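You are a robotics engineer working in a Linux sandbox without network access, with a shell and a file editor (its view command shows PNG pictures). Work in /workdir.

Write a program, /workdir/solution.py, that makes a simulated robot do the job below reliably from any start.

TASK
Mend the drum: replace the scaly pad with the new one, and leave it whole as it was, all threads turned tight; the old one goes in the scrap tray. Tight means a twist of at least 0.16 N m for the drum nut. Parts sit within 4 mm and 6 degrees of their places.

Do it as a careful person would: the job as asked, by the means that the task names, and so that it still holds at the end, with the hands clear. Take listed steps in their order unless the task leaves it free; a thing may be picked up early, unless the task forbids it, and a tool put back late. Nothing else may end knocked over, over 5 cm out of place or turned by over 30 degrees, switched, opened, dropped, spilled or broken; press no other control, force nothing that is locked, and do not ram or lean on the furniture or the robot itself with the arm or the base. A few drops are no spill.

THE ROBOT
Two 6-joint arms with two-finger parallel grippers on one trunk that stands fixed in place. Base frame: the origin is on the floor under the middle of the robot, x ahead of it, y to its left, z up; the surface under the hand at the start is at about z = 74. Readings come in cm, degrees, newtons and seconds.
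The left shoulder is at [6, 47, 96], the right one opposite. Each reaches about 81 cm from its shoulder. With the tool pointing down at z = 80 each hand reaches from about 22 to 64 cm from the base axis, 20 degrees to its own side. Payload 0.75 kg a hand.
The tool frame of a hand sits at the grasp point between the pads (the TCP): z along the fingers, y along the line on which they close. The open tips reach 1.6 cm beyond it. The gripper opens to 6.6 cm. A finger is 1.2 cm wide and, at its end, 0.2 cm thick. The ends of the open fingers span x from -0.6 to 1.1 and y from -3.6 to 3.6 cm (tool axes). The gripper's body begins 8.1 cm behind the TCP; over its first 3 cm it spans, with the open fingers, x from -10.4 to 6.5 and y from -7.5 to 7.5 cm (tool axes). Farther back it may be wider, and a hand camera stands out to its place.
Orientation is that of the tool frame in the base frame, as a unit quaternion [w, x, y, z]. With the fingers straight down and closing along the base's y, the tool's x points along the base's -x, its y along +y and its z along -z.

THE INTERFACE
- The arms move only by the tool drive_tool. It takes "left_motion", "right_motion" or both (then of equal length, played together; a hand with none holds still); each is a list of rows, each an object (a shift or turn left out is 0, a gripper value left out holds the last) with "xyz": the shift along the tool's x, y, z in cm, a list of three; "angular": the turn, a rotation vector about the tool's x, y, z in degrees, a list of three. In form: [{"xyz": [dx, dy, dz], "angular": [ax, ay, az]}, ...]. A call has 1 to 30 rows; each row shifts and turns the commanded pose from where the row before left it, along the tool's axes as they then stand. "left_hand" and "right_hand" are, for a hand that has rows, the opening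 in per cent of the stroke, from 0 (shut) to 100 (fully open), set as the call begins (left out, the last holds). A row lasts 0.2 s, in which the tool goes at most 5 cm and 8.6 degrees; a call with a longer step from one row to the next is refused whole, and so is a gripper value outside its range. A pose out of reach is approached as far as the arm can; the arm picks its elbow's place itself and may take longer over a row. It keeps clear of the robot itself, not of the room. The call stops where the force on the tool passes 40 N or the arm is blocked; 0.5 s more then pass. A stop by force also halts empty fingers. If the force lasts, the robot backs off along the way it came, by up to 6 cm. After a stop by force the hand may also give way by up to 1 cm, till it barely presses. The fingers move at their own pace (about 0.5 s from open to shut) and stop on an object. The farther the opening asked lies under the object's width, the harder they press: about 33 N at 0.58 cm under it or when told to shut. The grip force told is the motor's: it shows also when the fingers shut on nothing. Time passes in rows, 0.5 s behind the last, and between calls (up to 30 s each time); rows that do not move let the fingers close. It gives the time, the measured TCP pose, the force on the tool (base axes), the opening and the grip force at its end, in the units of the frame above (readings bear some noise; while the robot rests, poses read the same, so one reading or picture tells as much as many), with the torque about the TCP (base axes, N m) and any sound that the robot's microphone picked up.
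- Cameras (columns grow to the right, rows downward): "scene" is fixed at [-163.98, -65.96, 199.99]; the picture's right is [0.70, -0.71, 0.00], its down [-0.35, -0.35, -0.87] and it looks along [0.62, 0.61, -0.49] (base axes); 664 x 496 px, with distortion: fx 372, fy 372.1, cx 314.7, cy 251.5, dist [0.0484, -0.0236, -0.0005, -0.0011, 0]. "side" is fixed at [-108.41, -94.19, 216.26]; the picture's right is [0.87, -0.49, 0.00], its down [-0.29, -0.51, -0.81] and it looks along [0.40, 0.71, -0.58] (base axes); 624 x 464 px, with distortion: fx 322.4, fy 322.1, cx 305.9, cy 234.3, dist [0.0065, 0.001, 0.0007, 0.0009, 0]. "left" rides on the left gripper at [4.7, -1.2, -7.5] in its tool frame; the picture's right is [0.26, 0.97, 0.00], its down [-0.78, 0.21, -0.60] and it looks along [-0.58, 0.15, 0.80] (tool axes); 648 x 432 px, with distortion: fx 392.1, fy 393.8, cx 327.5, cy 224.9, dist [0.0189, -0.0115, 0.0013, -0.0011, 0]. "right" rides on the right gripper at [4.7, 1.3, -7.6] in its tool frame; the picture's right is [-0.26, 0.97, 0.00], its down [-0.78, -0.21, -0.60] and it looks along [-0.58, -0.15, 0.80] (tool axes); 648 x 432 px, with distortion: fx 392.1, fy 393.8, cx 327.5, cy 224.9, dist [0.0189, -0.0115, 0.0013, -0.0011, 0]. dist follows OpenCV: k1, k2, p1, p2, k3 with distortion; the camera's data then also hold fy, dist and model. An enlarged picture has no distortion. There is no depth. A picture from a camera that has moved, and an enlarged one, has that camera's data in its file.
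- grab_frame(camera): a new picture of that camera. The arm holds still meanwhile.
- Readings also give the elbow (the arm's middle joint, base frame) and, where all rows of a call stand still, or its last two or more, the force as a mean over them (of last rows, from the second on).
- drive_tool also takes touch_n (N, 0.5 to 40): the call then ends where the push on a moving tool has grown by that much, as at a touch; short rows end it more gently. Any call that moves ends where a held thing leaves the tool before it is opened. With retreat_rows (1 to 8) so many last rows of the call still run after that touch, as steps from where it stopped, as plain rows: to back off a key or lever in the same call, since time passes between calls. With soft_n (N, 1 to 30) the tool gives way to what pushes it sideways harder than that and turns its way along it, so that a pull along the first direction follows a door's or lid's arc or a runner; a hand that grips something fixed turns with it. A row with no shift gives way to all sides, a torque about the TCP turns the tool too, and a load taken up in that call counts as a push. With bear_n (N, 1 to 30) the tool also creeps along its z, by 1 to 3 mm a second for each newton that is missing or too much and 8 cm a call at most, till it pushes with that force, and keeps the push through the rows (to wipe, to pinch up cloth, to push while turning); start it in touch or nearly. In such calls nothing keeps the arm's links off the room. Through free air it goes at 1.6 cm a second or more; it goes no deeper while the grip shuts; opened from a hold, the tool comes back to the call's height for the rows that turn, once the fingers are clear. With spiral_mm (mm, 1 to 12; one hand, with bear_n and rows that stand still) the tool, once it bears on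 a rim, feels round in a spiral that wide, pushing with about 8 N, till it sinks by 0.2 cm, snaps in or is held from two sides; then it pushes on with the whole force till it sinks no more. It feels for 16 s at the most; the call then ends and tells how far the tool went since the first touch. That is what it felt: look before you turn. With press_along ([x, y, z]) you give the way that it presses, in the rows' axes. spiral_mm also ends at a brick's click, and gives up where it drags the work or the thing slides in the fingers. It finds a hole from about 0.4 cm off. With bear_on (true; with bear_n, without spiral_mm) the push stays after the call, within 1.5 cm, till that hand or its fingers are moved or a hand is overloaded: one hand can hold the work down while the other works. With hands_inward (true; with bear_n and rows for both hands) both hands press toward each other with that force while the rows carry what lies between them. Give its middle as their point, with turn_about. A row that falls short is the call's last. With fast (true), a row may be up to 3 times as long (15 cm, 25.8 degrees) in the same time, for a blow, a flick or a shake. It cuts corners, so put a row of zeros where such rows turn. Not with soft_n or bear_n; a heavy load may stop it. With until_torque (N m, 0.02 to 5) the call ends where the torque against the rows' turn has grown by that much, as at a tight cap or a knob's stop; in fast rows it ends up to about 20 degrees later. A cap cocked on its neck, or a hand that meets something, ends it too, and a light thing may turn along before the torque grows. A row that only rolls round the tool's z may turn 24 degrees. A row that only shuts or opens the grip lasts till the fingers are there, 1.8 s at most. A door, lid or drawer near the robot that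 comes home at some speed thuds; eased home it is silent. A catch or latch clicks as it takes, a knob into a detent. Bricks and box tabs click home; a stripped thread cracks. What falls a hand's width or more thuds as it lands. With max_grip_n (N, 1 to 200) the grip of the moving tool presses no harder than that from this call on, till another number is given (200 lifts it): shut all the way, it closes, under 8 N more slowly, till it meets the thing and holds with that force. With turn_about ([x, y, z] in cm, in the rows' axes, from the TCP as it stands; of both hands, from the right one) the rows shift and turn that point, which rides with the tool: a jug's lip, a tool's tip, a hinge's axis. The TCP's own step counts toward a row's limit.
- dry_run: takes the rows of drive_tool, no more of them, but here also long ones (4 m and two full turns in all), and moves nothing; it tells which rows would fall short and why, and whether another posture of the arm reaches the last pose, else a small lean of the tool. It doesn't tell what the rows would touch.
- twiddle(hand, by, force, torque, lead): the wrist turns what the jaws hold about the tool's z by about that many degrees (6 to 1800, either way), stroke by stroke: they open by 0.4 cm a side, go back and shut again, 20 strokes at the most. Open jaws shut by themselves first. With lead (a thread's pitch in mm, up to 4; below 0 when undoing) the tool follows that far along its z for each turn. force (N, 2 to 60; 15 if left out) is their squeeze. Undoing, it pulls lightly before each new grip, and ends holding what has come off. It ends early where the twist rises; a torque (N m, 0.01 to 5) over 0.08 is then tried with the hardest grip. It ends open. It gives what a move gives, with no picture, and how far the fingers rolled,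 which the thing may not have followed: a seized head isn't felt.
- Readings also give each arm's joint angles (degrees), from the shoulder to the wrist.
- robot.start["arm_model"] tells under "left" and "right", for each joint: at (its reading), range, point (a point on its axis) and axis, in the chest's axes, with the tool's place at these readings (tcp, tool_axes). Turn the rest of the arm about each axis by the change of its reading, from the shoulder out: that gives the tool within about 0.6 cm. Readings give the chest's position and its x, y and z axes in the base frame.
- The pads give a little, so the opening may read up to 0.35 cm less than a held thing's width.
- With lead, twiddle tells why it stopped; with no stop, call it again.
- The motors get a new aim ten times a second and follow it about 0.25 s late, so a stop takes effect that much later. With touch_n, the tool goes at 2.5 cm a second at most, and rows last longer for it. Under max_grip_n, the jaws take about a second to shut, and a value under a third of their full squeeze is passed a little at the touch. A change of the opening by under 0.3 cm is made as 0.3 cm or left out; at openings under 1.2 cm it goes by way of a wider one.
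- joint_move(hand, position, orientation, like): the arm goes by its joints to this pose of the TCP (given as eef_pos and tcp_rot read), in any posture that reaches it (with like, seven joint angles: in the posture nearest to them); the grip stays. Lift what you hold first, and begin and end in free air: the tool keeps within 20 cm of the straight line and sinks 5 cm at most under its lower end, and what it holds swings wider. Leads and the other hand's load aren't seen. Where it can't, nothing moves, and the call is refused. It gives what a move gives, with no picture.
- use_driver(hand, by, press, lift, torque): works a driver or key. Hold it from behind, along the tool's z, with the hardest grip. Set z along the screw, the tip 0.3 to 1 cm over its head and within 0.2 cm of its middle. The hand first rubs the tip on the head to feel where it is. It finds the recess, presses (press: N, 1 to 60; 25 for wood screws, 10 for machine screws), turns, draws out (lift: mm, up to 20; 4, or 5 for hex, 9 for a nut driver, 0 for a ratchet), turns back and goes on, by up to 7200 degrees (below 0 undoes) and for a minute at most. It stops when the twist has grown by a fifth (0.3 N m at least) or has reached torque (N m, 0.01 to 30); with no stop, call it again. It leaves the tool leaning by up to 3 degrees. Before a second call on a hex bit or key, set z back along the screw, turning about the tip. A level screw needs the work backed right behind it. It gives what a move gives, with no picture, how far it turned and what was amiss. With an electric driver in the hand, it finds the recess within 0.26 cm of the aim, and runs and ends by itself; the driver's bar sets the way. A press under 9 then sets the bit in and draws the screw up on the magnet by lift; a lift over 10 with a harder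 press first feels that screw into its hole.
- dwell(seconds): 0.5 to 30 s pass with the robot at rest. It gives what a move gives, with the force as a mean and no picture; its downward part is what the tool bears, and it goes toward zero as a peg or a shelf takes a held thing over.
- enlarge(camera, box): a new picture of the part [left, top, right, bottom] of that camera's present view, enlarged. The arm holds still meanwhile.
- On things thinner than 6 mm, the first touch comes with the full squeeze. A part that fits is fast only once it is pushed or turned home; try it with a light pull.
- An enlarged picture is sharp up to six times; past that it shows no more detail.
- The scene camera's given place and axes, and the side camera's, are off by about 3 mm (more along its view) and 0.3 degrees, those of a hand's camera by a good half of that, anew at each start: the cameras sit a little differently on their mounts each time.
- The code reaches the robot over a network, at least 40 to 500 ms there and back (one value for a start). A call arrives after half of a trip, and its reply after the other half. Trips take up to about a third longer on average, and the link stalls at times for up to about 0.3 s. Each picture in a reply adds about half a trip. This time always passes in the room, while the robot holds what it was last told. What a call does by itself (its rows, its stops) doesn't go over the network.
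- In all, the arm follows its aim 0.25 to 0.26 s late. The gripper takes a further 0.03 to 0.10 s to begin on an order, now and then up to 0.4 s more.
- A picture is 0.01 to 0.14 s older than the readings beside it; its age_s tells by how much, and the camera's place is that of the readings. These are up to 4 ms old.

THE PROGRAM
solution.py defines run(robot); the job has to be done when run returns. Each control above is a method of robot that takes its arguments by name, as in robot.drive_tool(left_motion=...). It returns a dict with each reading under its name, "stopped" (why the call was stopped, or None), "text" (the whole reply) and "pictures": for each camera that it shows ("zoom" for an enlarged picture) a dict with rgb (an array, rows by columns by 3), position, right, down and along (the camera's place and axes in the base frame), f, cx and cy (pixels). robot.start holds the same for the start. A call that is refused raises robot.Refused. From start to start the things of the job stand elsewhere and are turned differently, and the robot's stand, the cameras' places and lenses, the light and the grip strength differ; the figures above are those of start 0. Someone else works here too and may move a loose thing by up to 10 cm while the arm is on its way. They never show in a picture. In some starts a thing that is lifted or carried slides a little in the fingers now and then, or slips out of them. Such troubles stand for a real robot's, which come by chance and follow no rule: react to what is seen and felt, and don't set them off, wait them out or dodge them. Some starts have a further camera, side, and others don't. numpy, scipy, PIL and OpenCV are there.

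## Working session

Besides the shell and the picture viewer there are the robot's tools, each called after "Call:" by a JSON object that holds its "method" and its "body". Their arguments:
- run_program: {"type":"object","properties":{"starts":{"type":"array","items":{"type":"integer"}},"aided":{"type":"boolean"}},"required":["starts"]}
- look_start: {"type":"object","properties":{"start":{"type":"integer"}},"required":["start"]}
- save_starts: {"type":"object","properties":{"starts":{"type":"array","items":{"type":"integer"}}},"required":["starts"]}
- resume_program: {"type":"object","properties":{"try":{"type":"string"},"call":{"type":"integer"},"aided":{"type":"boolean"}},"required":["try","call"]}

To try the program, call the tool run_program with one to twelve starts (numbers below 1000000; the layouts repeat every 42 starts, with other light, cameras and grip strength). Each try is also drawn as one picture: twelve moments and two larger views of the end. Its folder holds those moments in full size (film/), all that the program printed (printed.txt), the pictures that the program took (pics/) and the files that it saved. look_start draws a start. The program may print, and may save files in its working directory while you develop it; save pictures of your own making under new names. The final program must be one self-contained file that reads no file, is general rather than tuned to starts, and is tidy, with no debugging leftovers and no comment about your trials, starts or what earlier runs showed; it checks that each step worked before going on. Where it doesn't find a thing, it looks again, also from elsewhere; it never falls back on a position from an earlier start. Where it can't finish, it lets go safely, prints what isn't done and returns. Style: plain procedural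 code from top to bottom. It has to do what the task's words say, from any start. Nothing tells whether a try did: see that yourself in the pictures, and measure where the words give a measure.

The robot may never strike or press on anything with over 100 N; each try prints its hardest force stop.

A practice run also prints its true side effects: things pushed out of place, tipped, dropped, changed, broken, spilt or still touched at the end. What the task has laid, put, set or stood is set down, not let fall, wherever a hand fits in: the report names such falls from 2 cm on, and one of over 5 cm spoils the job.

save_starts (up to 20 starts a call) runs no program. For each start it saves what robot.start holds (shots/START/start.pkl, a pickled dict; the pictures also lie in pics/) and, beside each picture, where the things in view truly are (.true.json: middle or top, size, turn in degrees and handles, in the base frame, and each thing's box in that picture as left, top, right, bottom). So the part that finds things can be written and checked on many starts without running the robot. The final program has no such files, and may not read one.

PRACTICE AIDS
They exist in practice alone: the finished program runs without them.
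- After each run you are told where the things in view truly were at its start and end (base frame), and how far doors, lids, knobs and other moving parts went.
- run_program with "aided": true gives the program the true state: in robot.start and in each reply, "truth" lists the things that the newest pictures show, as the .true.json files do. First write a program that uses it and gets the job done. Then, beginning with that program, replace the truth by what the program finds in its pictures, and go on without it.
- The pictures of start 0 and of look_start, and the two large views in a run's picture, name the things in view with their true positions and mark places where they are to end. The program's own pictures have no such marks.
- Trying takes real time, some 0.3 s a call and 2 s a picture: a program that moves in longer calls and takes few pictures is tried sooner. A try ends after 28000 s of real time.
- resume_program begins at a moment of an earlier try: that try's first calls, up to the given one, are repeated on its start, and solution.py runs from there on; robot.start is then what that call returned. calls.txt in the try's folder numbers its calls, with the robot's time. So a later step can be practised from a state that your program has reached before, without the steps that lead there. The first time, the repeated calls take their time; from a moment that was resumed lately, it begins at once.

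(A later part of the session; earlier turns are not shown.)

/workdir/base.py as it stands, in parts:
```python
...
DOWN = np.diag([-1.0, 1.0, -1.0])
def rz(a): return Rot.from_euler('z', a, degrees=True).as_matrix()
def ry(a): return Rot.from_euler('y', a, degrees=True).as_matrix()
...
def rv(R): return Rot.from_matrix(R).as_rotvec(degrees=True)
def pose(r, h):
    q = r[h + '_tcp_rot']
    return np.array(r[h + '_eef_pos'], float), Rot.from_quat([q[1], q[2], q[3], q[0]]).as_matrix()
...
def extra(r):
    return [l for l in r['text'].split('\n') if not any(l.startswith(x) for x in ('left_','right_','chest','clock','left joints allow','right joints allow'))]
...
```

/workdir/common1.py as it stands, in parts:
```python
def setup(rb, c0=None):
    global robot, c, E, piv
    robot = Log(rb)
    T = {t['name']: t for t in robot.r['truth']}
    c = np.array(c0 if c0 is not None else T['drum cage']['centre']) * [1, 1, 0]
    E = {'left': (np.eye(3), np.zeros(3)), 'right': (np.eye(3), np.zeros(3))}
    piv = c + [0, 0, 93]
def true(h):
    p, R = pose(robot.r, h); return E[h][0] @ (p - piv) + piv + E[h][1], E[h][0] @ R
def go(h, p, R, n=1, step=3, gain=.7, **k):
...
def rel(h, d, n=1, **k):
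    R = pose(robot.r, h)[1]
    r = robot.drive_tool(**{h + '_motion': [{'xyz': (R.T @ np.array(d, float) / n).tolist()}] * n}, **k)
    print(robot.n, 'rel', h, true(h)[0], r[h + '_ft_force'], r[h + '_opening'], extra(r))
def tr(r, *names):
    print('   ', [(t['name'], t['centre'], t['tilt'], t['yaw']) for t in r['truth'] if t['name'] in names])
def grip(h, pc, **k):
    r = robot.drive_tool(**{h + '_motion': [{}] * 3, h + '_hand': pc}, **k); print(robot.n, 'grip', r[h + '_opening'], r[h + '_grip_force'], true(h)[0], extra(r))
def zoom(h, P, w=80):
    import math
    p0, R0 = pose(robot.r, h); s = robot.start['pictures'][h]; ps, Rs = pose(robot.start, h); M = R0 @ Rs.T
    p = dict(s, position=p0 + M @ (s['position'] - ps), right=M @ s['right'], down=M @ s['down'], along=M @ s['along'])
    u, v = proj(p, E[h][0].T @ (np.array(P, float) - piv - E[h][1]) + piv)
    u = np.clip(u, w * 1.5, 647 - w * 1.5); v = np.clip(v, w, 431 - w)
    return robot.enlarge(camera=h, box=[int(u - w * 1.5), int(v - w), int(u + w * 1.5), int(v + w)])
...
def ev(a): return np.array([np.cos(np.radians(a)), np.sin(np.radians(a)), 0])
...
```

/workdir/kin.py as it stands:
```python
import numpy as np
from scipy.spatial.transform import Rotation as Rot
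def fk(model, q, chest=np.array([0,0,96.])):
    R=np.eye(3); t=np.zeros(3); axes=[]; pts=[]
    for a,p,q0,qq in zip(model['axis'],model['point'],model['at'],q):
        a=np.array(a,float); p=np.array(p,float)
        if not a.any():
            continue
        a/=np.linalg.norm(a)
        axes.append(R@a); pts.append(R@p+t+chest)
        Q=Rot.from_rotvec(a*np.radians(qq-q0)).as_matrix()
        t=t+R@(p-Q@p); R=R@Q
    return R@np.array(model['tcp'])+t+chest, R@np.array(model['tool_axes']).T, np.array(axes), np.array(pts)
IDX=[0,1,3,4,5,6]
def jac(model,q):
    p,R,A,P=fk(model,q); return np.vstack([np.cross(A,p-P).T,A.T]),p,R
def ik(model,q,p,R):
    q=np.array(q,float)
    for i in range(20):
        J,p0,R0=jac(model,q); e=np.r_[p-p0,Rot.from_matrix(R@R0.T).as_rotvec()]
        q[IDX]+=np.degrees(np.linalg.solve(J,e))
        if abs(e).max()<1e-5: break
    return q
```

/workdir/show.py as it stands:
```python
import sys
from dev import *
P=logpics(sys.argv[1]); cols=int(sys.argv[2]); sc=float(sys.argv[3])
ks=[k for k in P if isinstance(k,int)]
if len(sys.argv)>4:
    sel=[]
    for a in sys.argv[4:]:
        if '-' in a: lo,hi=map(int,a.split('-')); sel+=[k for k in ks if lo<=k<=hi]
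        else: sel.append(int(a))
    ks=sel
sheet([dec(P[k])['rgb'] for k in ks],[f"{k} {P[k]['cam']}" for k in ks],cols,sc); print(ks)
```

```bash
cd /workdir; cat > an2.py <<'E'
import pickle,sys
from kin import *
from scipy.optimize import least_squares
from PIL import Image, ImageDraw
np.set_printoptions(precision=2, suppress=True, linewidth=200)
def estq(M,qr,p,R):
    q=np.array(qr,float); J,p0,R0=jac(M,q)
    e=np.r_[p-p0,Rot.from_matrix(R@R0.T).as_rotvec()]
    W=np.r_[[1/.01]*3,[1/np.radians(.04)]*3]
    A=np.vstack([J*W[:,None],np.eye(6)/np.radians(.035)]); b=np.r_[e*W,np.zeros(6)]
    q[IDX]+=np.degrees(np.linalg.lstsq(A,b,rcond=None)[0]); return q
im=Image.new('RGB',(1500,1000),'white'); d=ImageDraw.Draw(im)
for si,s in enumerate((5,3,2,4)):
    M,D=pickle.load(open(f'runs/010_start{s}/walk.pkl','rb'))
    for part in (0,1):
        DD=D[part*50:part*50+50]
        C=np.array([x[0][IDX] for x in DD]); Q=np.array([estq(M,x[1],*x[2])[IDX] for x in DD]); out=[]
        for j in range(6):
            def pred(x):
                u=C[1:,j]+x[0]; q=Q[:-1,j]; q2=np.clip(q,u-x[1],u+x[1]); return q2+x[2]*(u-q2)
            best=min((least_squares(lambda x:pred(x)-Q[1:,j],[np.mean(Q[:,j]-C[:,j]),d0,.05]) for d0 in (.2,.5,.9)),key=lambda r:r.cost)
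            out.append('%s %.2f'%(best.x,np.std(best.fun)))
            if part==1:
                for a,b in zip(C[1:,j]+best.x[0]-Q[:-1,j],np.diff(Q[:,j])):
                    x=125+250*j+a*70; y=125+250*si-b*70; d.ellipse([x-1,y-1,x+1,y+1],fill='black')
                d.line([250*j,125+250*si,250*j+240,125+250*si],fill='red');d.line([250*j+125,250*si,250*j+125,240+250*si],fill='red')
        print(s,part,' | '.join(out))
im.save('tmp/m.png')
E
python3 an2.py
```

```text
5 0 [-0.01  0.31  0.02] 0.06 | [0.55 0.85 0.08] 0.07 | [-0.28  0.44  0.26] 0.15 | [-0.08  0.26  0.66] 0.12 | [ 0.42  0.04 -1.69] 0.17 | [0.03 0.43 0.29] 0.09
5 1 [0.28 0.28 0.03] 0.06 | [-0.99  0.71  0.15] 0.05 | [0.29 0.42 0.12] 0.07 | [0.14 0.29 0.43] 0.11 | [-0.23  1.03  0.82] 0.13 | [0.1  0.32 0.26] 0.11
3 0 [0.05 0.34 0.  ] 0.06 | [0.74 0.82 0.11] 0.09 | [-0.61  0.82  0.35] 0.18 | [0.03 0.29 0.48] 0.10 | [0.39 2.06 0.86] 0.24 | [-0.07  0.4   0.18] 0.10
3 1 [0.11 0.34 0.09] 0.07 | [-0.95  0.69  0.07] 0.06 | [0.31 0.48 0.15] 0.07 | [0.63 1.84 0.67] 0.12 | [-0.22  0.9   0.8 ] 0.17 | [-0.14  0.58  0.31] 0.12
2 0 [0.08 0.29 0.12] 0.06 | [0.44 0.71 0.07] 0.07 | [0.08 0.69 0.14] 0.14 | [-0.34  0.2   0.33] 0.12 | [0.17 0.36 0.54] 0.20 | [0.1  0.54 0.41] 0.10
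2 1 [0.27 0.53 0.23] 0.08 | [-0.7   0.6   0.09] 0.05 | [0.19 0.48 0.09] 0.06 | [0.25 0.39 0.6 ] 0.12 | [-0.58  2.41  0.79] 0.12 | [0.05 0.66 0.5 ] 0.13
4 0 [0.   0.45 0.24] 0.06 | [0.54 0.79 0.1 ] 0.08 | [-0.14  0.52  0.26] 0.13 | [-0.24  0.15  0.25] 0.12 | [0.22 0.29 0.59] 0.18 | [0.06 0.61 0.34] 0.12
4 1 [0.36 0.44 0.14] 0.08 | [-0.82  0.58  0.1 ] 0.06 | [0.19 0.56 0.16] 0.08 | [0.17 0.3  0.5 ] 0.10 | [-0.05  0.5   0.65] 0.15 | [0.03 0.67 0.32] 0.12
```

View /workdir/tmp/m.png

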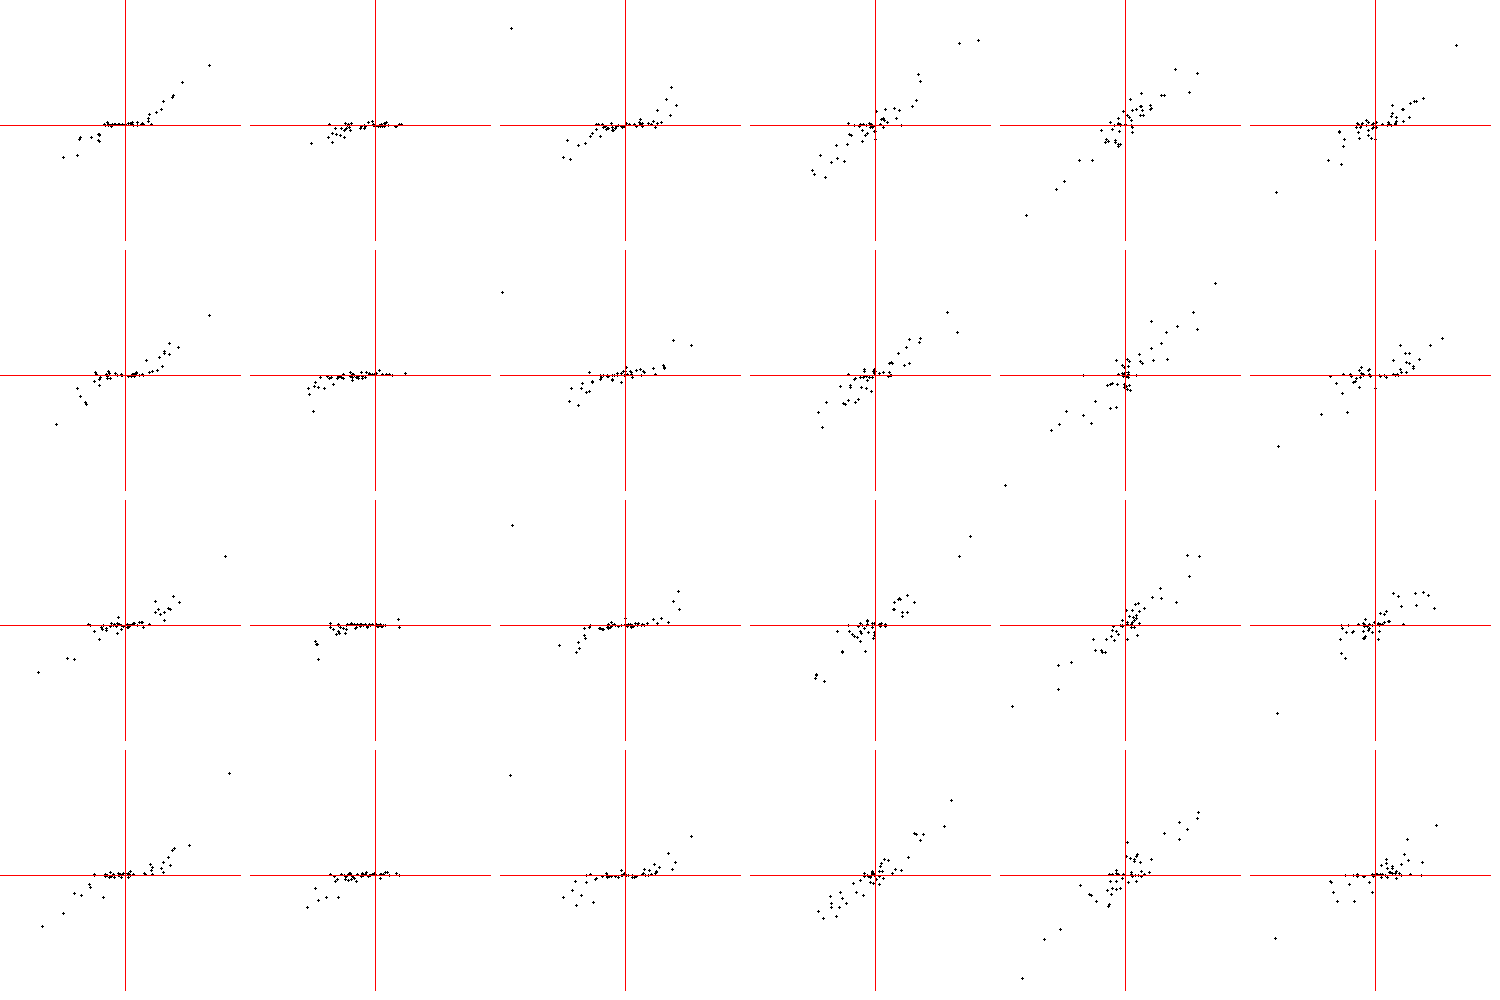

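```bash
cd /workdir; cat > ctl1.py <<'E'
BAND = np.array([.3, .7, .5, .15, .05, .3])
LAG = {'left': np.zeros(6), 'right': np.zeros(6)}
def joints(h):
    M = robot.start['arm_model'][h]; q = np.array(robot.r[h + '_joint angles'], float); p, R = pose(robot.r, h)
    J, p0, R0 = jac(M, q)
    W = np.r_[[100] * 3, [1400] * 3]
    A = np.vstack([J * W[:, None], np.eye(6) * 1600]); b = np.r_[np.r_[p - p0, np.radians(rv(R @ R0.T))] * W, np.zeros(6)]
    q[IDX] += np.degrees(np.linalg.lstsq(A, b, rcond=None)[0]); return q
def toread(h, p, R):
    return E[h][0].T @ (np.array(p, float) - piv - E[h][1]) + piv, E[h][0].T @ R
def fine(h, p, R, tol=.05, ztol=.1, n=14, quiet=False, **k):
    M = robot.start['arm_model'][h]; p, R = toread(h, p, R); log = []
    for i in range(n + 1):
        p0, R0 = pose(robot.r, h); e = p - p0; er = rv(R @ R0.T)
        log.append('%.2f/%.2f' % (np.hypot(*e[:2]), e[2]))
        if (np.hypot(*e[:2]) < tol and abs(e[2]) < ztol and np.linalg.norm(er) < 1.3) or i == n: break
        q = joints(h); J = jac(M, q)[0]; J = J * np.r_[[np.pi / 180] * 3, 1, 1, 1][:, None]
        W = np.r_[1 / .02, 1 / .02, 1 / .05, [1 / .6] * 3]
        best = None
        for mask in range(16):
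            use = [j for j in range(6) if j in (3, 4) or mask >> (0, 1, 2, 0, 0, 3)[j] & 1]
            A = np.vstack([J[:, use] * W[:, None], np.eye(len(use)) * .3]); b = np.r_[np.r_[e, er] * W, np.zeros(len(use))]
            x = np.linalg.lstsq(A, b, rcond=None)[0]; cost = ((A @ x - b) ** 2).sum() + .7 * len(use)
            if best is None or cost < best[0]: dq = np.zeros(6); dq[use] = x; best = cost, dq
        dq = best[1]
        u = np.where(dq != 0, dq * .9 + np.sign(dq) * BAND * .9 - LAG[h], -.3 * LAG[h])
        t = J @ u; m = int(max(1, np.ceil(np.linalg.norm(t[:3]) / .6), np.ceil(np.linalg.norm(t[3:]) / 3)))
        r = robot.drive_tool(**{h + '_motion': [{'xyz': (R0.T @ t[:3] / m).tolist(), 'angular': (R0.T @ t[3:] / m).tolist()}] * m + [{}]}, **k)
        d = (joints(h) - q)[IDX]
        LAG[h] = np.where(abs(d) > .15, BAND * np.sign(d), np.clip(LAG[h] + u - d, -BAND, BAND * 1.))
        LAG[h] = np.where((dq != 0) & (abs(d) < .1) & (abs(dq) > .1), LAG[h] - np.sign(dq) * BAND * .25, LAG[h])
        if r['stopped'] or [l for l in extra(r) if 'so far' not in l]: print(robot.n, extra(r))
    if not quiet: print(robot.n, 'fine', h, true(h)[0], ' '.join(log), er)
def roll(h, a, dz=0, per=24, **k):
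    n = int(np.ceil(abs(a) / per))
    return robot.drive_tool(**{h + '_motion': [{'xyz': [0, 0, -dz / n], 'angular': [0, 0, a / n]}] * n}, **k)
def tz(h): return (pose(robot.r, h)[1].T @ robot.r[h + '_wrist_torque'])[2]
def restore():
    E['right'] = Rot.from_rotvec([.55, .51, 1.68], degrees=True).as_matrix(), np.array([0.03, 0.26, -0.38])
    E['left'] = Rot.from_rotvec([-1.68, .93, .95], degrees=True).as_matrix(), np.array([-0.17, -0.18, 0.3])
    robot.start['pictures']['left'] = robot.grab_frame(camera='left')['pictures']['left']
    robot.start['pictures']['right'] = robot.grab_frame(camera='right')['pictures']['right']
    if 'arm_model' not in robot.start: robot.start['arm_model'] = pickle.load(open('/workdir/shots/1/start.pkl', 'rb'))['arm_model']
E
cat > exp1.py <<'E'
def run(rb):
    setup(rb, [36.5, -6, 0]); print(list(rb.start)[-4:]); restore()
    h = 'right'; R = rz(53) @ DOWN
    go(h, c + [0, 0, 94.6], R)
    go(h, c + [0, 0, 94.6], R, right_hand=70)
    roll(h, 150); R = rz(53 - 150) @ DOWN
    print(robot.r[h + '_joint angles'])
    fine(h, c + [0, 0, 94.2], R)
    grip(h, 0, max_grip_n=200)
    out = []
    for k in range(14):
        r = roll(h, -1.5); out.append('%.1f:%.2f' % (r[h + '_joint angles'][6], tz(h)))
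    print(' '.join(out)); tr(robot.grab_frame(camera=h), 'drum nut', 'end wheel', 'drum cage')
    a = 279; z = 94.2
    for k in range(13):
        r = roll(h, -a, .125 * a / 360); z += .125 * a / 360
        print(robot.n, true(h)[0], r[h + '_opening'], '%.2f' % tz(h), r[h + '_joint angles'][6], extra(r))
        tr(zoom('left', c + [0, 0, 93.5], 50), 'drum nut', 'end wheel', 'drum cage')
        r = robot.drive_tool(right_motion=[{}], right_hand=65)
        a = 300; roll(h, a)
        fine(h, c + [0, 0, z], R, .08, .15)
        r = robot.drive_tool(right_motion=[{}], right_hand=0, max_grip_n=20)
E
cat base.py kin.py vis0.py common1.py ctl1.py exp1.py > solution.py; sed -n 14,24p runs/008_start1/calls.txt
```

```text
14 16.3 s drive_tool
15 17.1 s drive_tool
16 18.3 s drive_tool
17 19.5 s drive_tool
18 20.3 s drive_tool
19 21.2 s drive_tool
20 23.9 s drive_tool
21 24.9 s drive_tool
22 25.9 s drive_tool
23 26.9 s drive_tool
24 27.9 s drive_tool
```

```bash
cd /workdir; sed -n 38,66p runs/008_start1/calls.txt | tr '\n' ';'
```

```text
38 40.6 s drive_tool;39 40.7 s enlarge;40 40.8 s grab_frame;41 41.0 s grab_frame;42 42.0 s drive_tool;43 42.0 s enlarge;44 43.9 s drive_tool;45 45.9 s drive_tool;46 46.7 s drive_tool;47 46.8 s grab_frame;48 49.3 s drive_tool;49 49.4 s grab_frame;50 50.9 s drive_tool;51 52.1 s drive_tool;52 52.1 s grab_frame;53 54.0 s drive_tool;54 55.8 s drive_tool;55 56.8 s drive_tool;56 57.6 s drive_tool;57 58.4 s drive_tool;58 59.2 s drive_tool;59 60.0 s drive_tool;60 60.8 s drive_tool;61 60.9 s grab_frame;62 61.0 s enlarge;63 126.1 s twiddle;64 126.2 s enlarge;65 195.9 s twiddle;66 196.0 s enlarge;
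```

Call:
{"method": "resume_program", "body": {"try": "008_start1", "call": 54, "aided": true}}

```text
start 1: the program ran to its end; ended at 263 s after 152 calls; force stops 0; side effects: dr nut is still touched; picture: runs/011_start1/film.png
truly, at the start (base frame, cm): new pad middle [35.4, 11.8, 81.2], turned -90.0 degrees; end wheel middle [36.5, -6.0, 90.0], turned -90.0 degrees; thrust collar middle [36.5, -6.0, 91.9], turned -90.0 degrees; drum nut middle [36.5, -6.0, 93.1], turned -90.0 degrees; axle bush middle [36.5, -6.0, 95.0], turned -90.0 degrees; scaly pad middle [36.5, -6.0, 83.4], turned -90.0 degrees; scrap top [36.0, -32.5, 75.6], turned -90.0 degrees; drum cage middle [36.5, -6.0, 85.5], turned -90.0 degrees; drum kit board middle [32.0, -6.0, 75.5], turned -90.0 degrees; scrap tray middle [36.0, -32.5, 76.9], turned -90.0 degrees
truly, at the end (base frame, cm): new pad middle [35.4, 11.8, 81.2], turned -90.0 degrees; end wheel middle [36.5, -6.1, 90.0], turned -88.0 degrees; thrust collar middle [36.5, -6.1, 91.9], turned -88.0 degrees; drum nut middle [36.5, -6.0, 93.9], turned -152.0 degrees; scaly pad middle [36.5, -6.0, 83.4], turned -88.0 degrees; scrap top [36.0, -32.5, 75.6], turned -90.0 degrees; drum cage middle [36.5, -6.0, 85.5], turned -88.0 degrees; drum kit board middle [32.0, -6.0, 75.5], turned -90.0 degrees; scrap tray middle [36.0, -32.5, 76.9], turned -90.0 degrees; drum leaflet middle [66.0, -37.0, 87.3], turned -74.0 degrees
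 [36.5, -5.9, 90.0], 0, -87.0), ('drum nut', [36.6, -6.0, 93.7], 0, -33.0), ('drum cage', [36.5, -6.0, 85.5], 0, -87.0)]
82 fine right [36.51 -5.97 94.67] 0.26/-0.24 0.37/0.52 0.15/-0.39 0.03/0.05 [-0.36 -0.03 -0.08]
84 [36.39 -5.95 94.78] 2.72 0.07 -147.1 []
    [('end wheel', [36.4, -6.0, 90.0], 0, -88.0), ('drum nut', [36.5, -6.1, 93.8], 0, -92.0), ('drum cage', [36.5, -6.0, 85.5], 0, -87.0)]
88 fine right [36.53 -6.01 94.76] 0.11/0.03 0.03/0.06 [-0.26  0.21  0.56]
90 [36.48 -6.02 94.93] 2.92 0.08 -146.5 []
    [('end wheel', [36.5, -6.1, 90.1], 1, -87.0), ('drum nut', [36.6, -6.2, 93.9], 1, -152.0), ('drum cage', [36.5, -6.1, 85.6], 1, -87.0)]
94 fine right [36.54 -6.04 94.94] 0.09/-0.02 0.06/-0.02 [-0.26  0.21  0.56]
96 [36.53 -5.96 95.17] 2.88 0.02 -146.6 []
    [('end wheel', [36.5, -6.0, 90.0], 0, -88.0), ('drum nut', [36.5, -6.1, 94.1], 1, 147.0), ('drum cage', [36.5, -6.0, 85.5], 0, -88.0)]
100 fine right [36.5  -6.02 94.98] 0.07/-0.16 0.02/0.05 [-0.3  -0.28  0.33]
102 [36.43 -5.93 94.93] 2.72 0.05 -146.5 []
    [('end wheel', [36.5, -6.0, 90.0], 0, -88.0), ('drum nut', [36.6, -6.0, 94.0], 0, 88.0), ('drum cage', [36.5, -6.0, 85.5], 0, -88.0)]
110 fine right [36.49 -5.95 95.18] 0.11/0.34 0.21/-0.18 0.16/-0.06 0.13/0.01 0.10/-0.03 0.06/-0.05 [-0.53 -0.18 -0.41]
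112 [36.58 -5.79 95.47] 2.92 0.08 -147.6 []
    [('end wheel', [36.5, -6.0, 90.0], 0, -88.0), ('drum nut', [36.6, -6.0, 94.1], 0, 29.0), ('drum cage', [36.5, -6.0, 85.5], 0, -88.0)]
129 fine right [36.43 -5.99 95.22] 0.24/-0.04 0.16/-0.02 0.16/0.08 0.14/-0.35 0.16/-0.10 0.15/0.19 0.10/-0.07 0.05/0.20 0.13/0.14 0.10/-0.28 0.12/-0.00 0.12/-0.01 0.08/0.04 0.29/0.05 0.07/0.02 [ 0.06  0.18 -0.08]
131 [36.38 -5.84 95.46] 2.88 0.07 -147.2 []
    [('end wheel', [36.4, -6.0, 90.0], 0, -88.0), ('drum nut', [36.5, -6.0, 94.2], 0, -32.0), ('drum cage', [36.5, -6.0, 85.5], 0, -88.0)]
137 fine right [36.51 -6.06 95.35] 0.25/-0.31 0.14/0.21 0.08/0.13 0.06/-0.01 [ 0.06  0.18 -0.01]
139 [36.51 -5.8  95.77] 2.72 0.08 -147.1 []
    [('end wheel', [36.6, -6.0, 90.0], 0, -88.0), ('drum nut', [36.6, -5.9, 94.2], 1, -91.0), ('drum cage', [36.5, -6.0, 85.5], 0, -88.0)]
144 fine right [36.48 -5.98 95.52] 0.13/-0.41 0.13/0.32 0.03/-0.08 [0.06 0.18 0.24]
146 [36.49 -5.9  95.93] 2.88 0.03 -147.1 []
    [('end wheel', [36.5, -6.1, 90.0], 0, -88.0), ('drum nut', [36.6, -6.0, 94.3], 1, -151.0), ('drum cage', [36.5, -6.0, 85.5], 0, -88.0)]
151 fine right [36.52 -6.01 95.51] 0.15/-0.39 0.14/0.10 0.03/0.04 [0.07 0.35 0.4 ]
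```

```bash
cd /workdir; head -22 runs/011_start1/printed.txt | cut -c1-260; python3 show.py runs/011_start1 5 .55 | tail -1
```

```text
['chest axes', 'truth', 'pictures', 'arm_model']
3 right [36.92 -5.71 95.02] err [0.42 0.28 0.42] 0 [-0.3, 0.9, 2.0] 4.0 0.1
4 right [36.72 -6.12 94.37] err [ 0.21 -0.13 -0.22] 0 [-0.8, 1.0, 1.1] 4.6 0.0
[53.3, 32.7, 0.0, 63.7, -0.8, 84.2, 151.7]
13 fine right [36.52 -5.97 94.14] 0.21/-0.15 0.12/-0.07 0.07/0.01 0.06/0.03 0.11/0.07 0.11/0.08 0.11/0.03 0.27/0.08 0.04/0.06 [-0.07 -0.54  0.08]
14 grip 2.88 33.7 [36.48 -6.1  94.17] []
151.1:0.13 150.0:0.27 148.3:0.35 146.9:0.35 145.4:0.39 144.0:0.35 142.6:0.39 140.9:0.34 139.5:0.35 137.8:0.29 136.2:0.28 134.9:0.24 133.4:0.25 132.0:0.25
    [('end wheel', [36.4, -6.1, 90.1], 1, -87.0), ('drum nut', [36.4, -6.2, 93.2], 1, -70.0), ('drum cage', [36.5, -6.1, 85.6], 1, -87.0)]
30 [36.42 -6.09 94.29] 2.88 0.06 -147.3 []
    [('end wheel', [36.5, -6.1, 90.1], 1, -88.0), ('drum nut', [36.5, -6.2, 93.3], 1, -148.0), ('drum cage', [36.5, -6.1, 85.6], 1, -88.0)]
37 fine right [36.49 -6.03 94.27] 0.14/-0.04 0.08/-0.05 0.13/0.12 0.13/-0.24 0.03/0.03 [ 0.12 -0.23 -0.49]
39 [36.39 -6.1  94.34] 2.88 0.05 -147.6 []
    [('end wheel', [36.5, -6.1, 90.1], 1, -88.0), ('drum nut', [36.5, -6.2, 93.4], 1, 149.0), ('drum cage', [36.5, -6.1, 85.6], 1, -88.0)]
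47 fine right [36.57 -6.05 94.47] 0.16/0.20 0.11/0.18 0.14/-0.03 0.11/-0.10 0.16/-0.06 0.08/-0.07 [ 0.05  0.02 -0.08]
49 [36.46 -6.04 94.58] 2.72 0.05 -146.9 []
    [('end wheel', [36.6, -6.1, 90.1], 1, -88.0), ('drum nut', [36.7, -6.1, 93.5], 1, 90.0), ('drum cage', [36.6, -6.1, 85.6], 1, -88.0)]
66 fine right [36.49 -5.97 94.5 ] 0.22/0.03 0.10/0.08 0.14/0.07 0.10/0.05 0.04/-0.15 0.06/0.26 0.04/-0.19 0.10/-0.05 0.15/-0.06 0.04/0.41 0.11/0.02 0.20/-0.07 0.34/0.26 0.11/0.03 0.03/0.01 [-0.04 -0.05  0.4 ]
68 [36.43 -5.9  94.68] 2.88 0.06 -146.9 []
    [('end wheel', [36.5, -6.0, 90.0], 0, -87.0), ('drum nut', [36.6, -6.0, 93.6], 0, 31.0), ('drum cage', [36.5, -6.0, 85.5], 0, -87.0)]
74 fine right [36.52 -6.03 94.63] 0.22/-0.33 0.23/0.21 0.11/0.07 0.03/-0.02 [ 0.05  0.02 -0.08]
76 [36.46 -5.81 94.83] 2.88 0.05 -147.1 []
    [('end wheel', [36.5, -5.9, 90.0], 0, -87.0), ('drum nut', [36.6, -6.0, 93.7], 0, -33.0), ('drum cage', [36.5, -6.0, 85.5], 0, -87.0)]
[1, 2, 29, 31, 40, 50, 69, 77, 85, 91, 97, 103, 113, 132, 140, 147]
```

View /workdir/tmp/m.png

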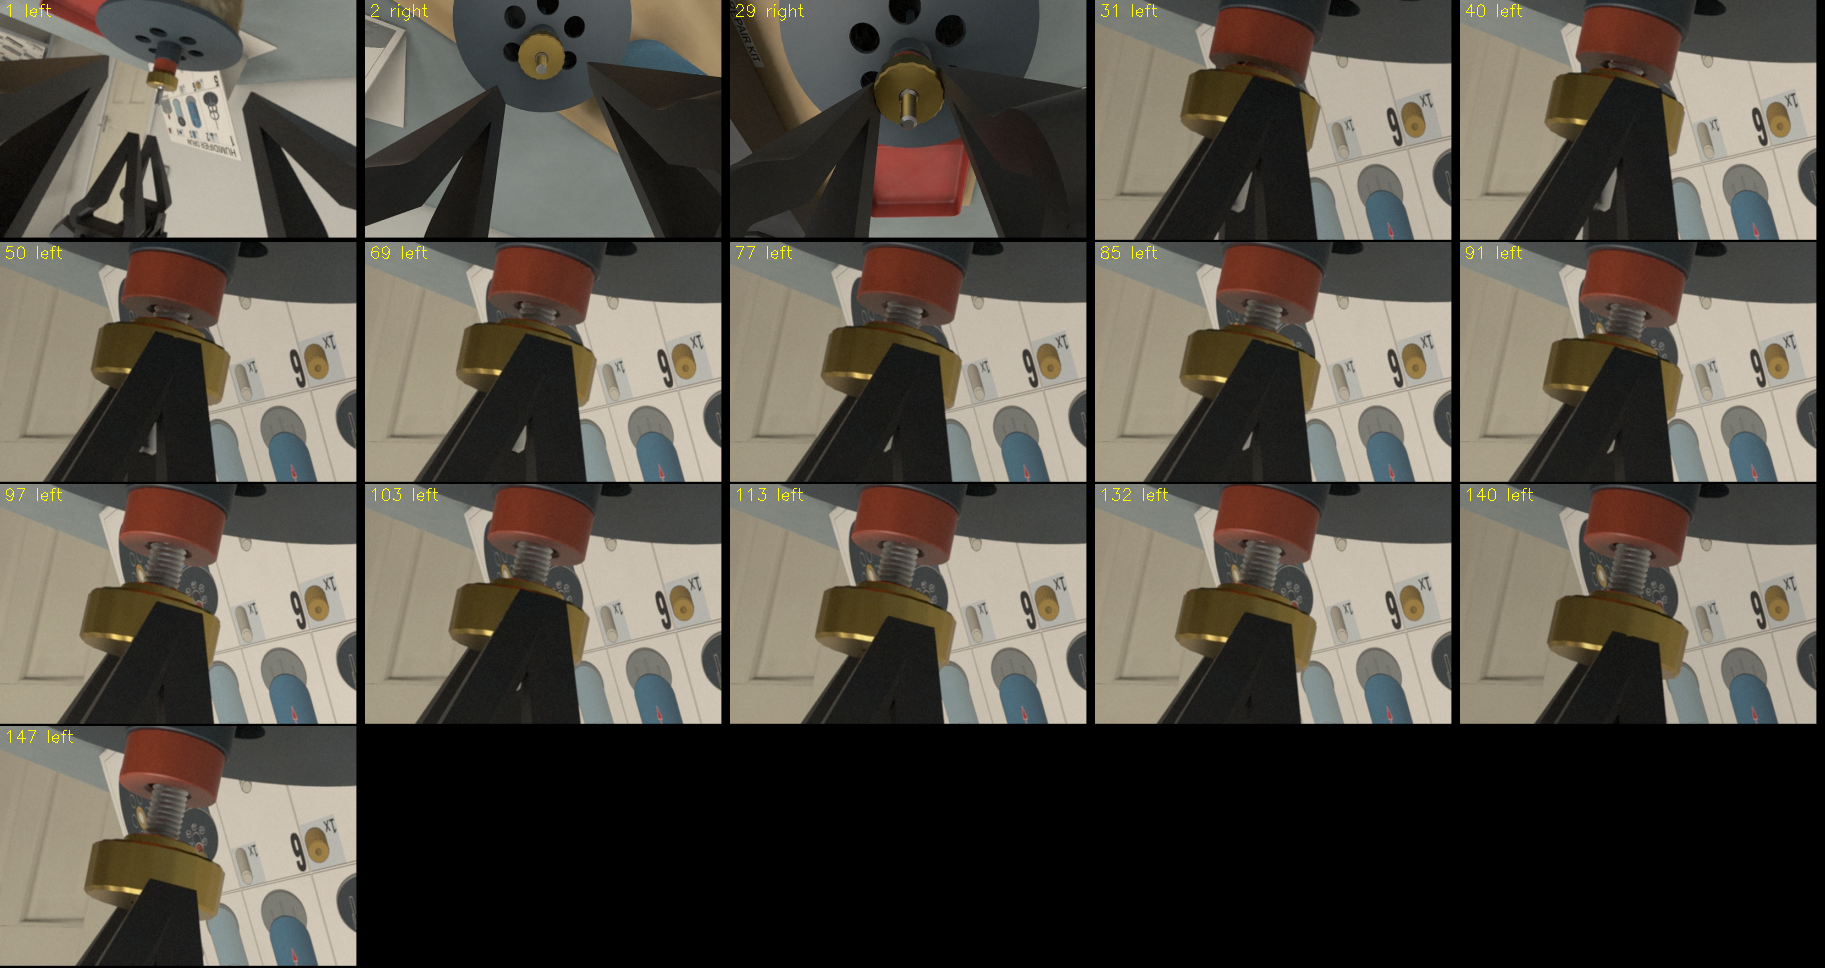

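```bash
cd /workdir; cat > exp1.py <<'E'
def park(h, R, P, name, pc):
    go(h, [P[0], P[1], 99], R); go(h, P + 3 * Z, R); fine(h, P + .5 * Z, R, .15, .2); rel(h, [0, 0, -1.2], 3)
    grip(h, pc); rel(h, [0, 0, 7], 3); tr(robot.grab_frame(camera=h), name)
    go(h, [P[0], P[1], 99], R)
def run(rb):
    setup(rb, [36.5, -6, 0]); restore()
    h = 'right'; R = rz(53 - 150) @ DOWN
    rel(h, [0, 0, 4], 8); tr(zoom('left', true(h)[0] - Z, 50), 'drum nut')
    roll(h, -150); R = rz(53) @ DOWN
    robot.grab_frame(camera=h); zoom('left', c + [0, 0, 93.8], 60)
    park(h, R, c + [-13, -22, 77.5], 'drum nut', 70)
    go(h, c + [0, 0, 99], R); fine(h, c + [0, 0, 95], R, .15, .2, right_hand=60); fine(h, c + [0, 0, 93.25], R)
    grip(h, 0, max_grip_n=25); robot.grab_frame(camera=h)
    rel(h, [0, 0, 6.5], 13); tr(robot.grab_frame(camera=h), 'thrust collar', 'end wheel'); zoom('left', true(h)[0] - Z, 50)
    park(h, R, c + [-13, -29, 77.1], 'thrust collar', 60)
    go(h, c + [0, 0, 99], R); robot.grab_frame(camera=h); zoom('left', c + [0, 0, 93.3], 70); fine(h, c + [0, 0, 95], R, .15, .2, right_hand=60); fine(h, c + [0, 0, 91.8], R)
    grip(h, 0, max_grip_n=200); robot.grab_frame(camera=h)
    for k in range(4): rel(h, [0, 0, 2.5], 5); tr(robot.grab_frame(camera='left'), 'end wheel', 'drum cage', 'scaly pad')
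    robot.grab_frame(camera=h)
    go(h, c + [-13.5, -10, 101], R); zoom('left', true(h)[0] - 3 * Z, 144)
    P = c + [-13.5, -9, 78.5]
    go(h, P + [0, 0, 22], rz(20) @ R)
    go('left', c + 99 * Z - 7 * ev(-60), rz(-60) @ ry(-20) @ DOWN); robot.grab_frame(camera='left')
    for cam in ('scene',):
        robot.enlarge(camera=cam, box=[300, 200, 560, 380])
E
cat base.py kin.py vis0.py common1.py ctl1.py exp1.py > solution.py; tail -2 runs/011_start1/calls.txt
```

```text
205 262.2 s drive_tool
206 263.4 s drive_tool
```

Call:
{"method": "resume_program", "body": {"try": "011_start1", "call": 206, "aided": true}}

```text
start 1: the program ran to its end; ended at 344 s after 67 calls; force stops 0; side effects: dr wheel is still touched; picture: runs/012_start1/film.png
truly, at the start (base frame, cm): new pad middle [35.4, 11.8, 81.2], turned -90.0 degrees; end wheel middle [36.5, -6.0, 90.0], turned -90.0 degrees; thrust collar middle [36.5, -6.0, 91.9], turned -90.0 degrees; drum nut middle [36.5, -6.0, 93.1], turned -90.0 degrees; axle bush middle [36.5, -6.0, 95.0], turned -90.0 degrees; scaly pad middle [36.5, -6.0, 83.4], turned -90.0 degrees; scrap top [36.0, -32.5, 75.6], turned -90.0 degrees; drum cage middle [36.5, -6.0, 85.5], turned -90.0 degrees; drum kit board middle [32.0, -6.0, 75.5], turned -90.0 degrees; scrap tray middle [36.0, -32.5, 76.9], turned -90.0 degrees
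truly, at the end (base frame, cm): new pad middle [35.4, 11.8, 81.2], turned -90.0 degrees; end wheel middle [22.3, -14.9, 98.7], turned -70.0 degrees; thrust collar middle [23.0, -34.8, 75.7], turned -90.0 degrees; drum nut middle [23.1, -28.0, 75.9], turned -2.0 degrees; axle bush middle [23.2, -20.8, 76.1], turned -90.0 degrees; scaly pad middle [36.4, -6.0, 83.4], turned -88.0 degrees; scrap top [36.0, -32.5, 75.6], turned -90.0 degrees; drum cage middle [36.5, -6.0, 85.5], turned -88.0 degrees; drum kit board middle [32.0, -6.0, 75.5], turned -90.0 degrees; scrap tray middle [36.0, -32.5, 76.9], turned -90.0 degrees
fine right [36.51 -6.03 95.03] 0.39/-4.87 0.63/0.25 0.21/0.11 0.04/-0.03 [ 0.27 -0.11 -0.37]
24 fine right [36.47 -6.   93.32] 0.02/-1.78 0.06/-0.48 0.05/0.23 0.03/-0.07 [ 0.12 -0.05 -0.37]
25 grip 2.08 22.6 [36.49 -5.95 93.42] []
27 rel right [36.55 -6.01 98.93] [-1.6, -0.1, -2.1] 2.08 []
    [('end wheel', [36.5, -6.1, 90.0], 0, -88.0), ('thrust collar', [36.5, -6.1, 97.5], 1, -89.0)]
30 right [ 23.87 -34.99  99.44] err [0.37 0.   0.44] 0 [0.5, 2.1, 2.0] 2.08 22.0
31 right [ 23.54 -34.88  80.38] err [0.04 0.12 0.28] 0 [1.8, 0.1, 1.2] 2.08 22.7
32 ["right hand out of reach, approached as far as the arm can: row 6 (row 6: the arm would meet the robot's body; short by 0.6 cm and 0.0 degrees)"]
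34 fine right [ 23.48 -35.01  77.58] 0.14/-2.78 0.39/-0.46 0.23/0.03 0.02/0.02 [-0.13  0.21 -0.27]
35 rel right [ 23.56 -34.95  76.58] [-4.5, -3.5, 20.4] 2.08 []
36 grip 3.92 0.1 [ 23.57 -34.96  76.57] []
37 rel right [ 23.31 -35.25  82.82] [-1.4, -0.6, -2.4] 3.92 []
    [('thrust collar', [23.0, -34.8, 75.7], 0, -90.0)]
39 right [ 23.61 -35.21  98.82] err [ 0.11 -0.22 -0.18] 0 [0.6, -0.7, -2.1] 3.92 0.0
40 right [ 36.65  -6.02 100.  ] err [ 0.14 -0.01  1.  ] 0 [-4.2, -6.1, -2.0] 3.92 0.1
44 fine right [36.65 -5.98 95.2 ] 0.11/-5.00 0.31/-0.81 0.15/-0.20 [ 0.42 -0.16  0.24]
50 fine right [36.51 -5.95 91.88] 0.13/-3.40 0.09/-0.27 0.07/-0.19 0.11/0.14 0.13/0.19 0.06/0.11 0.05/-0.08 [-0.14 -0.05  0.14]
51 grip 2.28 33.3 [36.54 -5.96 91.95] []
53 rel right [36.46 -6.06 93.86] [0.4, 0.9, -3.3] 2.24 []
    [('end wheel', [36.4, -6.2, 92.0], 0, -90.0), ('scaly pad', [36.4, -6.0, 83.4], 0, -88.0), ('drum cage', [36.5, -6.1, 85.5], 0, -88.0)]
55 rel right [36.43 -6.2  96.46] [-0.2, -0.1, -2.7] 2.24 []
    [('end wheel', [36.4, -6.2, 94.6], 0, -90.0), ('scaly pad', [36.4, -6.0, 83.4], 0, -88.0), ('drum cage', [36.5, -6.1, 85.5], 0, -88.0)]
57 rel right [36.46 -6.24 99.05] [-0.7, -0.1, -3.4] 2.24 []
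    [('end wheel', [36.4, -6.3, 97.2], 0, -90.0), ('scaly pad', [36.4, -6.0, 83.4], 0, -88.0), ('drum cage', [36.5, -6.0, 85.5], 0, -88.0)]
59 rel right [ 36.45  -6.28 102.19] [-1.7, -2.1, -3.7] 2.24 []
    [('end wheel', [36.4, -6.3, 100.3], 0, -90.0), ('scaly pad', [36.4, -6.0, 83.4], 0, -88.0), ('drum cage', [36.5, -6.0, 85.5], 0, -88.0)]
62 right [ 23.43 -15.91 101.4 ] err [0.43 0.08 0.41] 0 [1.8, 3.4, 0.1] 2.24 33.0
64 right [ 22.77 -15.34 100.6 ] err [-0.25 -0.33  0.11] 0 [-1.6, -3.5, -1.6] 2.24 33.3
65 left [33.29  0.35 99.02] err [0.29 0.28 0.03] 0 [-1.3, 5.2, -1.3] 6.56 0.1
```

```bash
cd /workdir; head -12 runs/012_start1/printed.txt | cut -c1-200; python3 show.py runs/012_start1 4 .72 4-70| tail -1
```

```text
3 rel right [36.54 -6.1  99.11] [-2.5, -2.2, -2.4] 2.88 []
    [('drum nut', [36.4, -6.1, 97.4], 0, -152.0)]
8 right [ 23.86 -27.87  99.42] err [0.36 0.13 0.42] 0 [2.2, 3.3, -0.2] 2.88 19.2
9 right [ 23.59 -27.9   80.95] err [0.09 0.11 0.45] 0 [0.8, 0.5, 1.3] 2.88 18.7
12 fine right [ 23.57 -28.06  78.13] 0.15/-2.95 0.40/0.10 0.27/-0.04 0.09/-0.14 [-0.03  0.51 -0.12]
13 rel right [ 23.76 -27.83  77.47] [-0.6, -0.8, 10.5] 2.88 []
14 grip 4.68 0.0 [ 23.71 -27.75  77.49] []
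15 rel right [ 23.34 -28.47  83.75] [-0.7, -0.8, -2.1] 4.68 []
    [('drum nut', [23.1, -28.0, 75.9], 0, -2.0)]
17 right [ 23.52 -28.04  98.67] err [ 0.02 -0.04 -0.33] 0 [0.6, -0.3, -2.8] 4.68 0.0
18 right [36.34 -6.38 99.87] err [-0.18 -0.36  0.87] 0 [-3.4, -5.8, -1.8] 4.68 0.0
21 fine right [36.51 -6.03 95.03] 0.39/-4.87 0.63/0.25 0.21/0.11 0.04/-0.03 [ 0.27 -0.11 -0.37]
[4, 6, 7, 16, 26, 28, 29, 38, 41, 42, 52, 54, 56, 58, 60, 61, 63, 66, 67]
```

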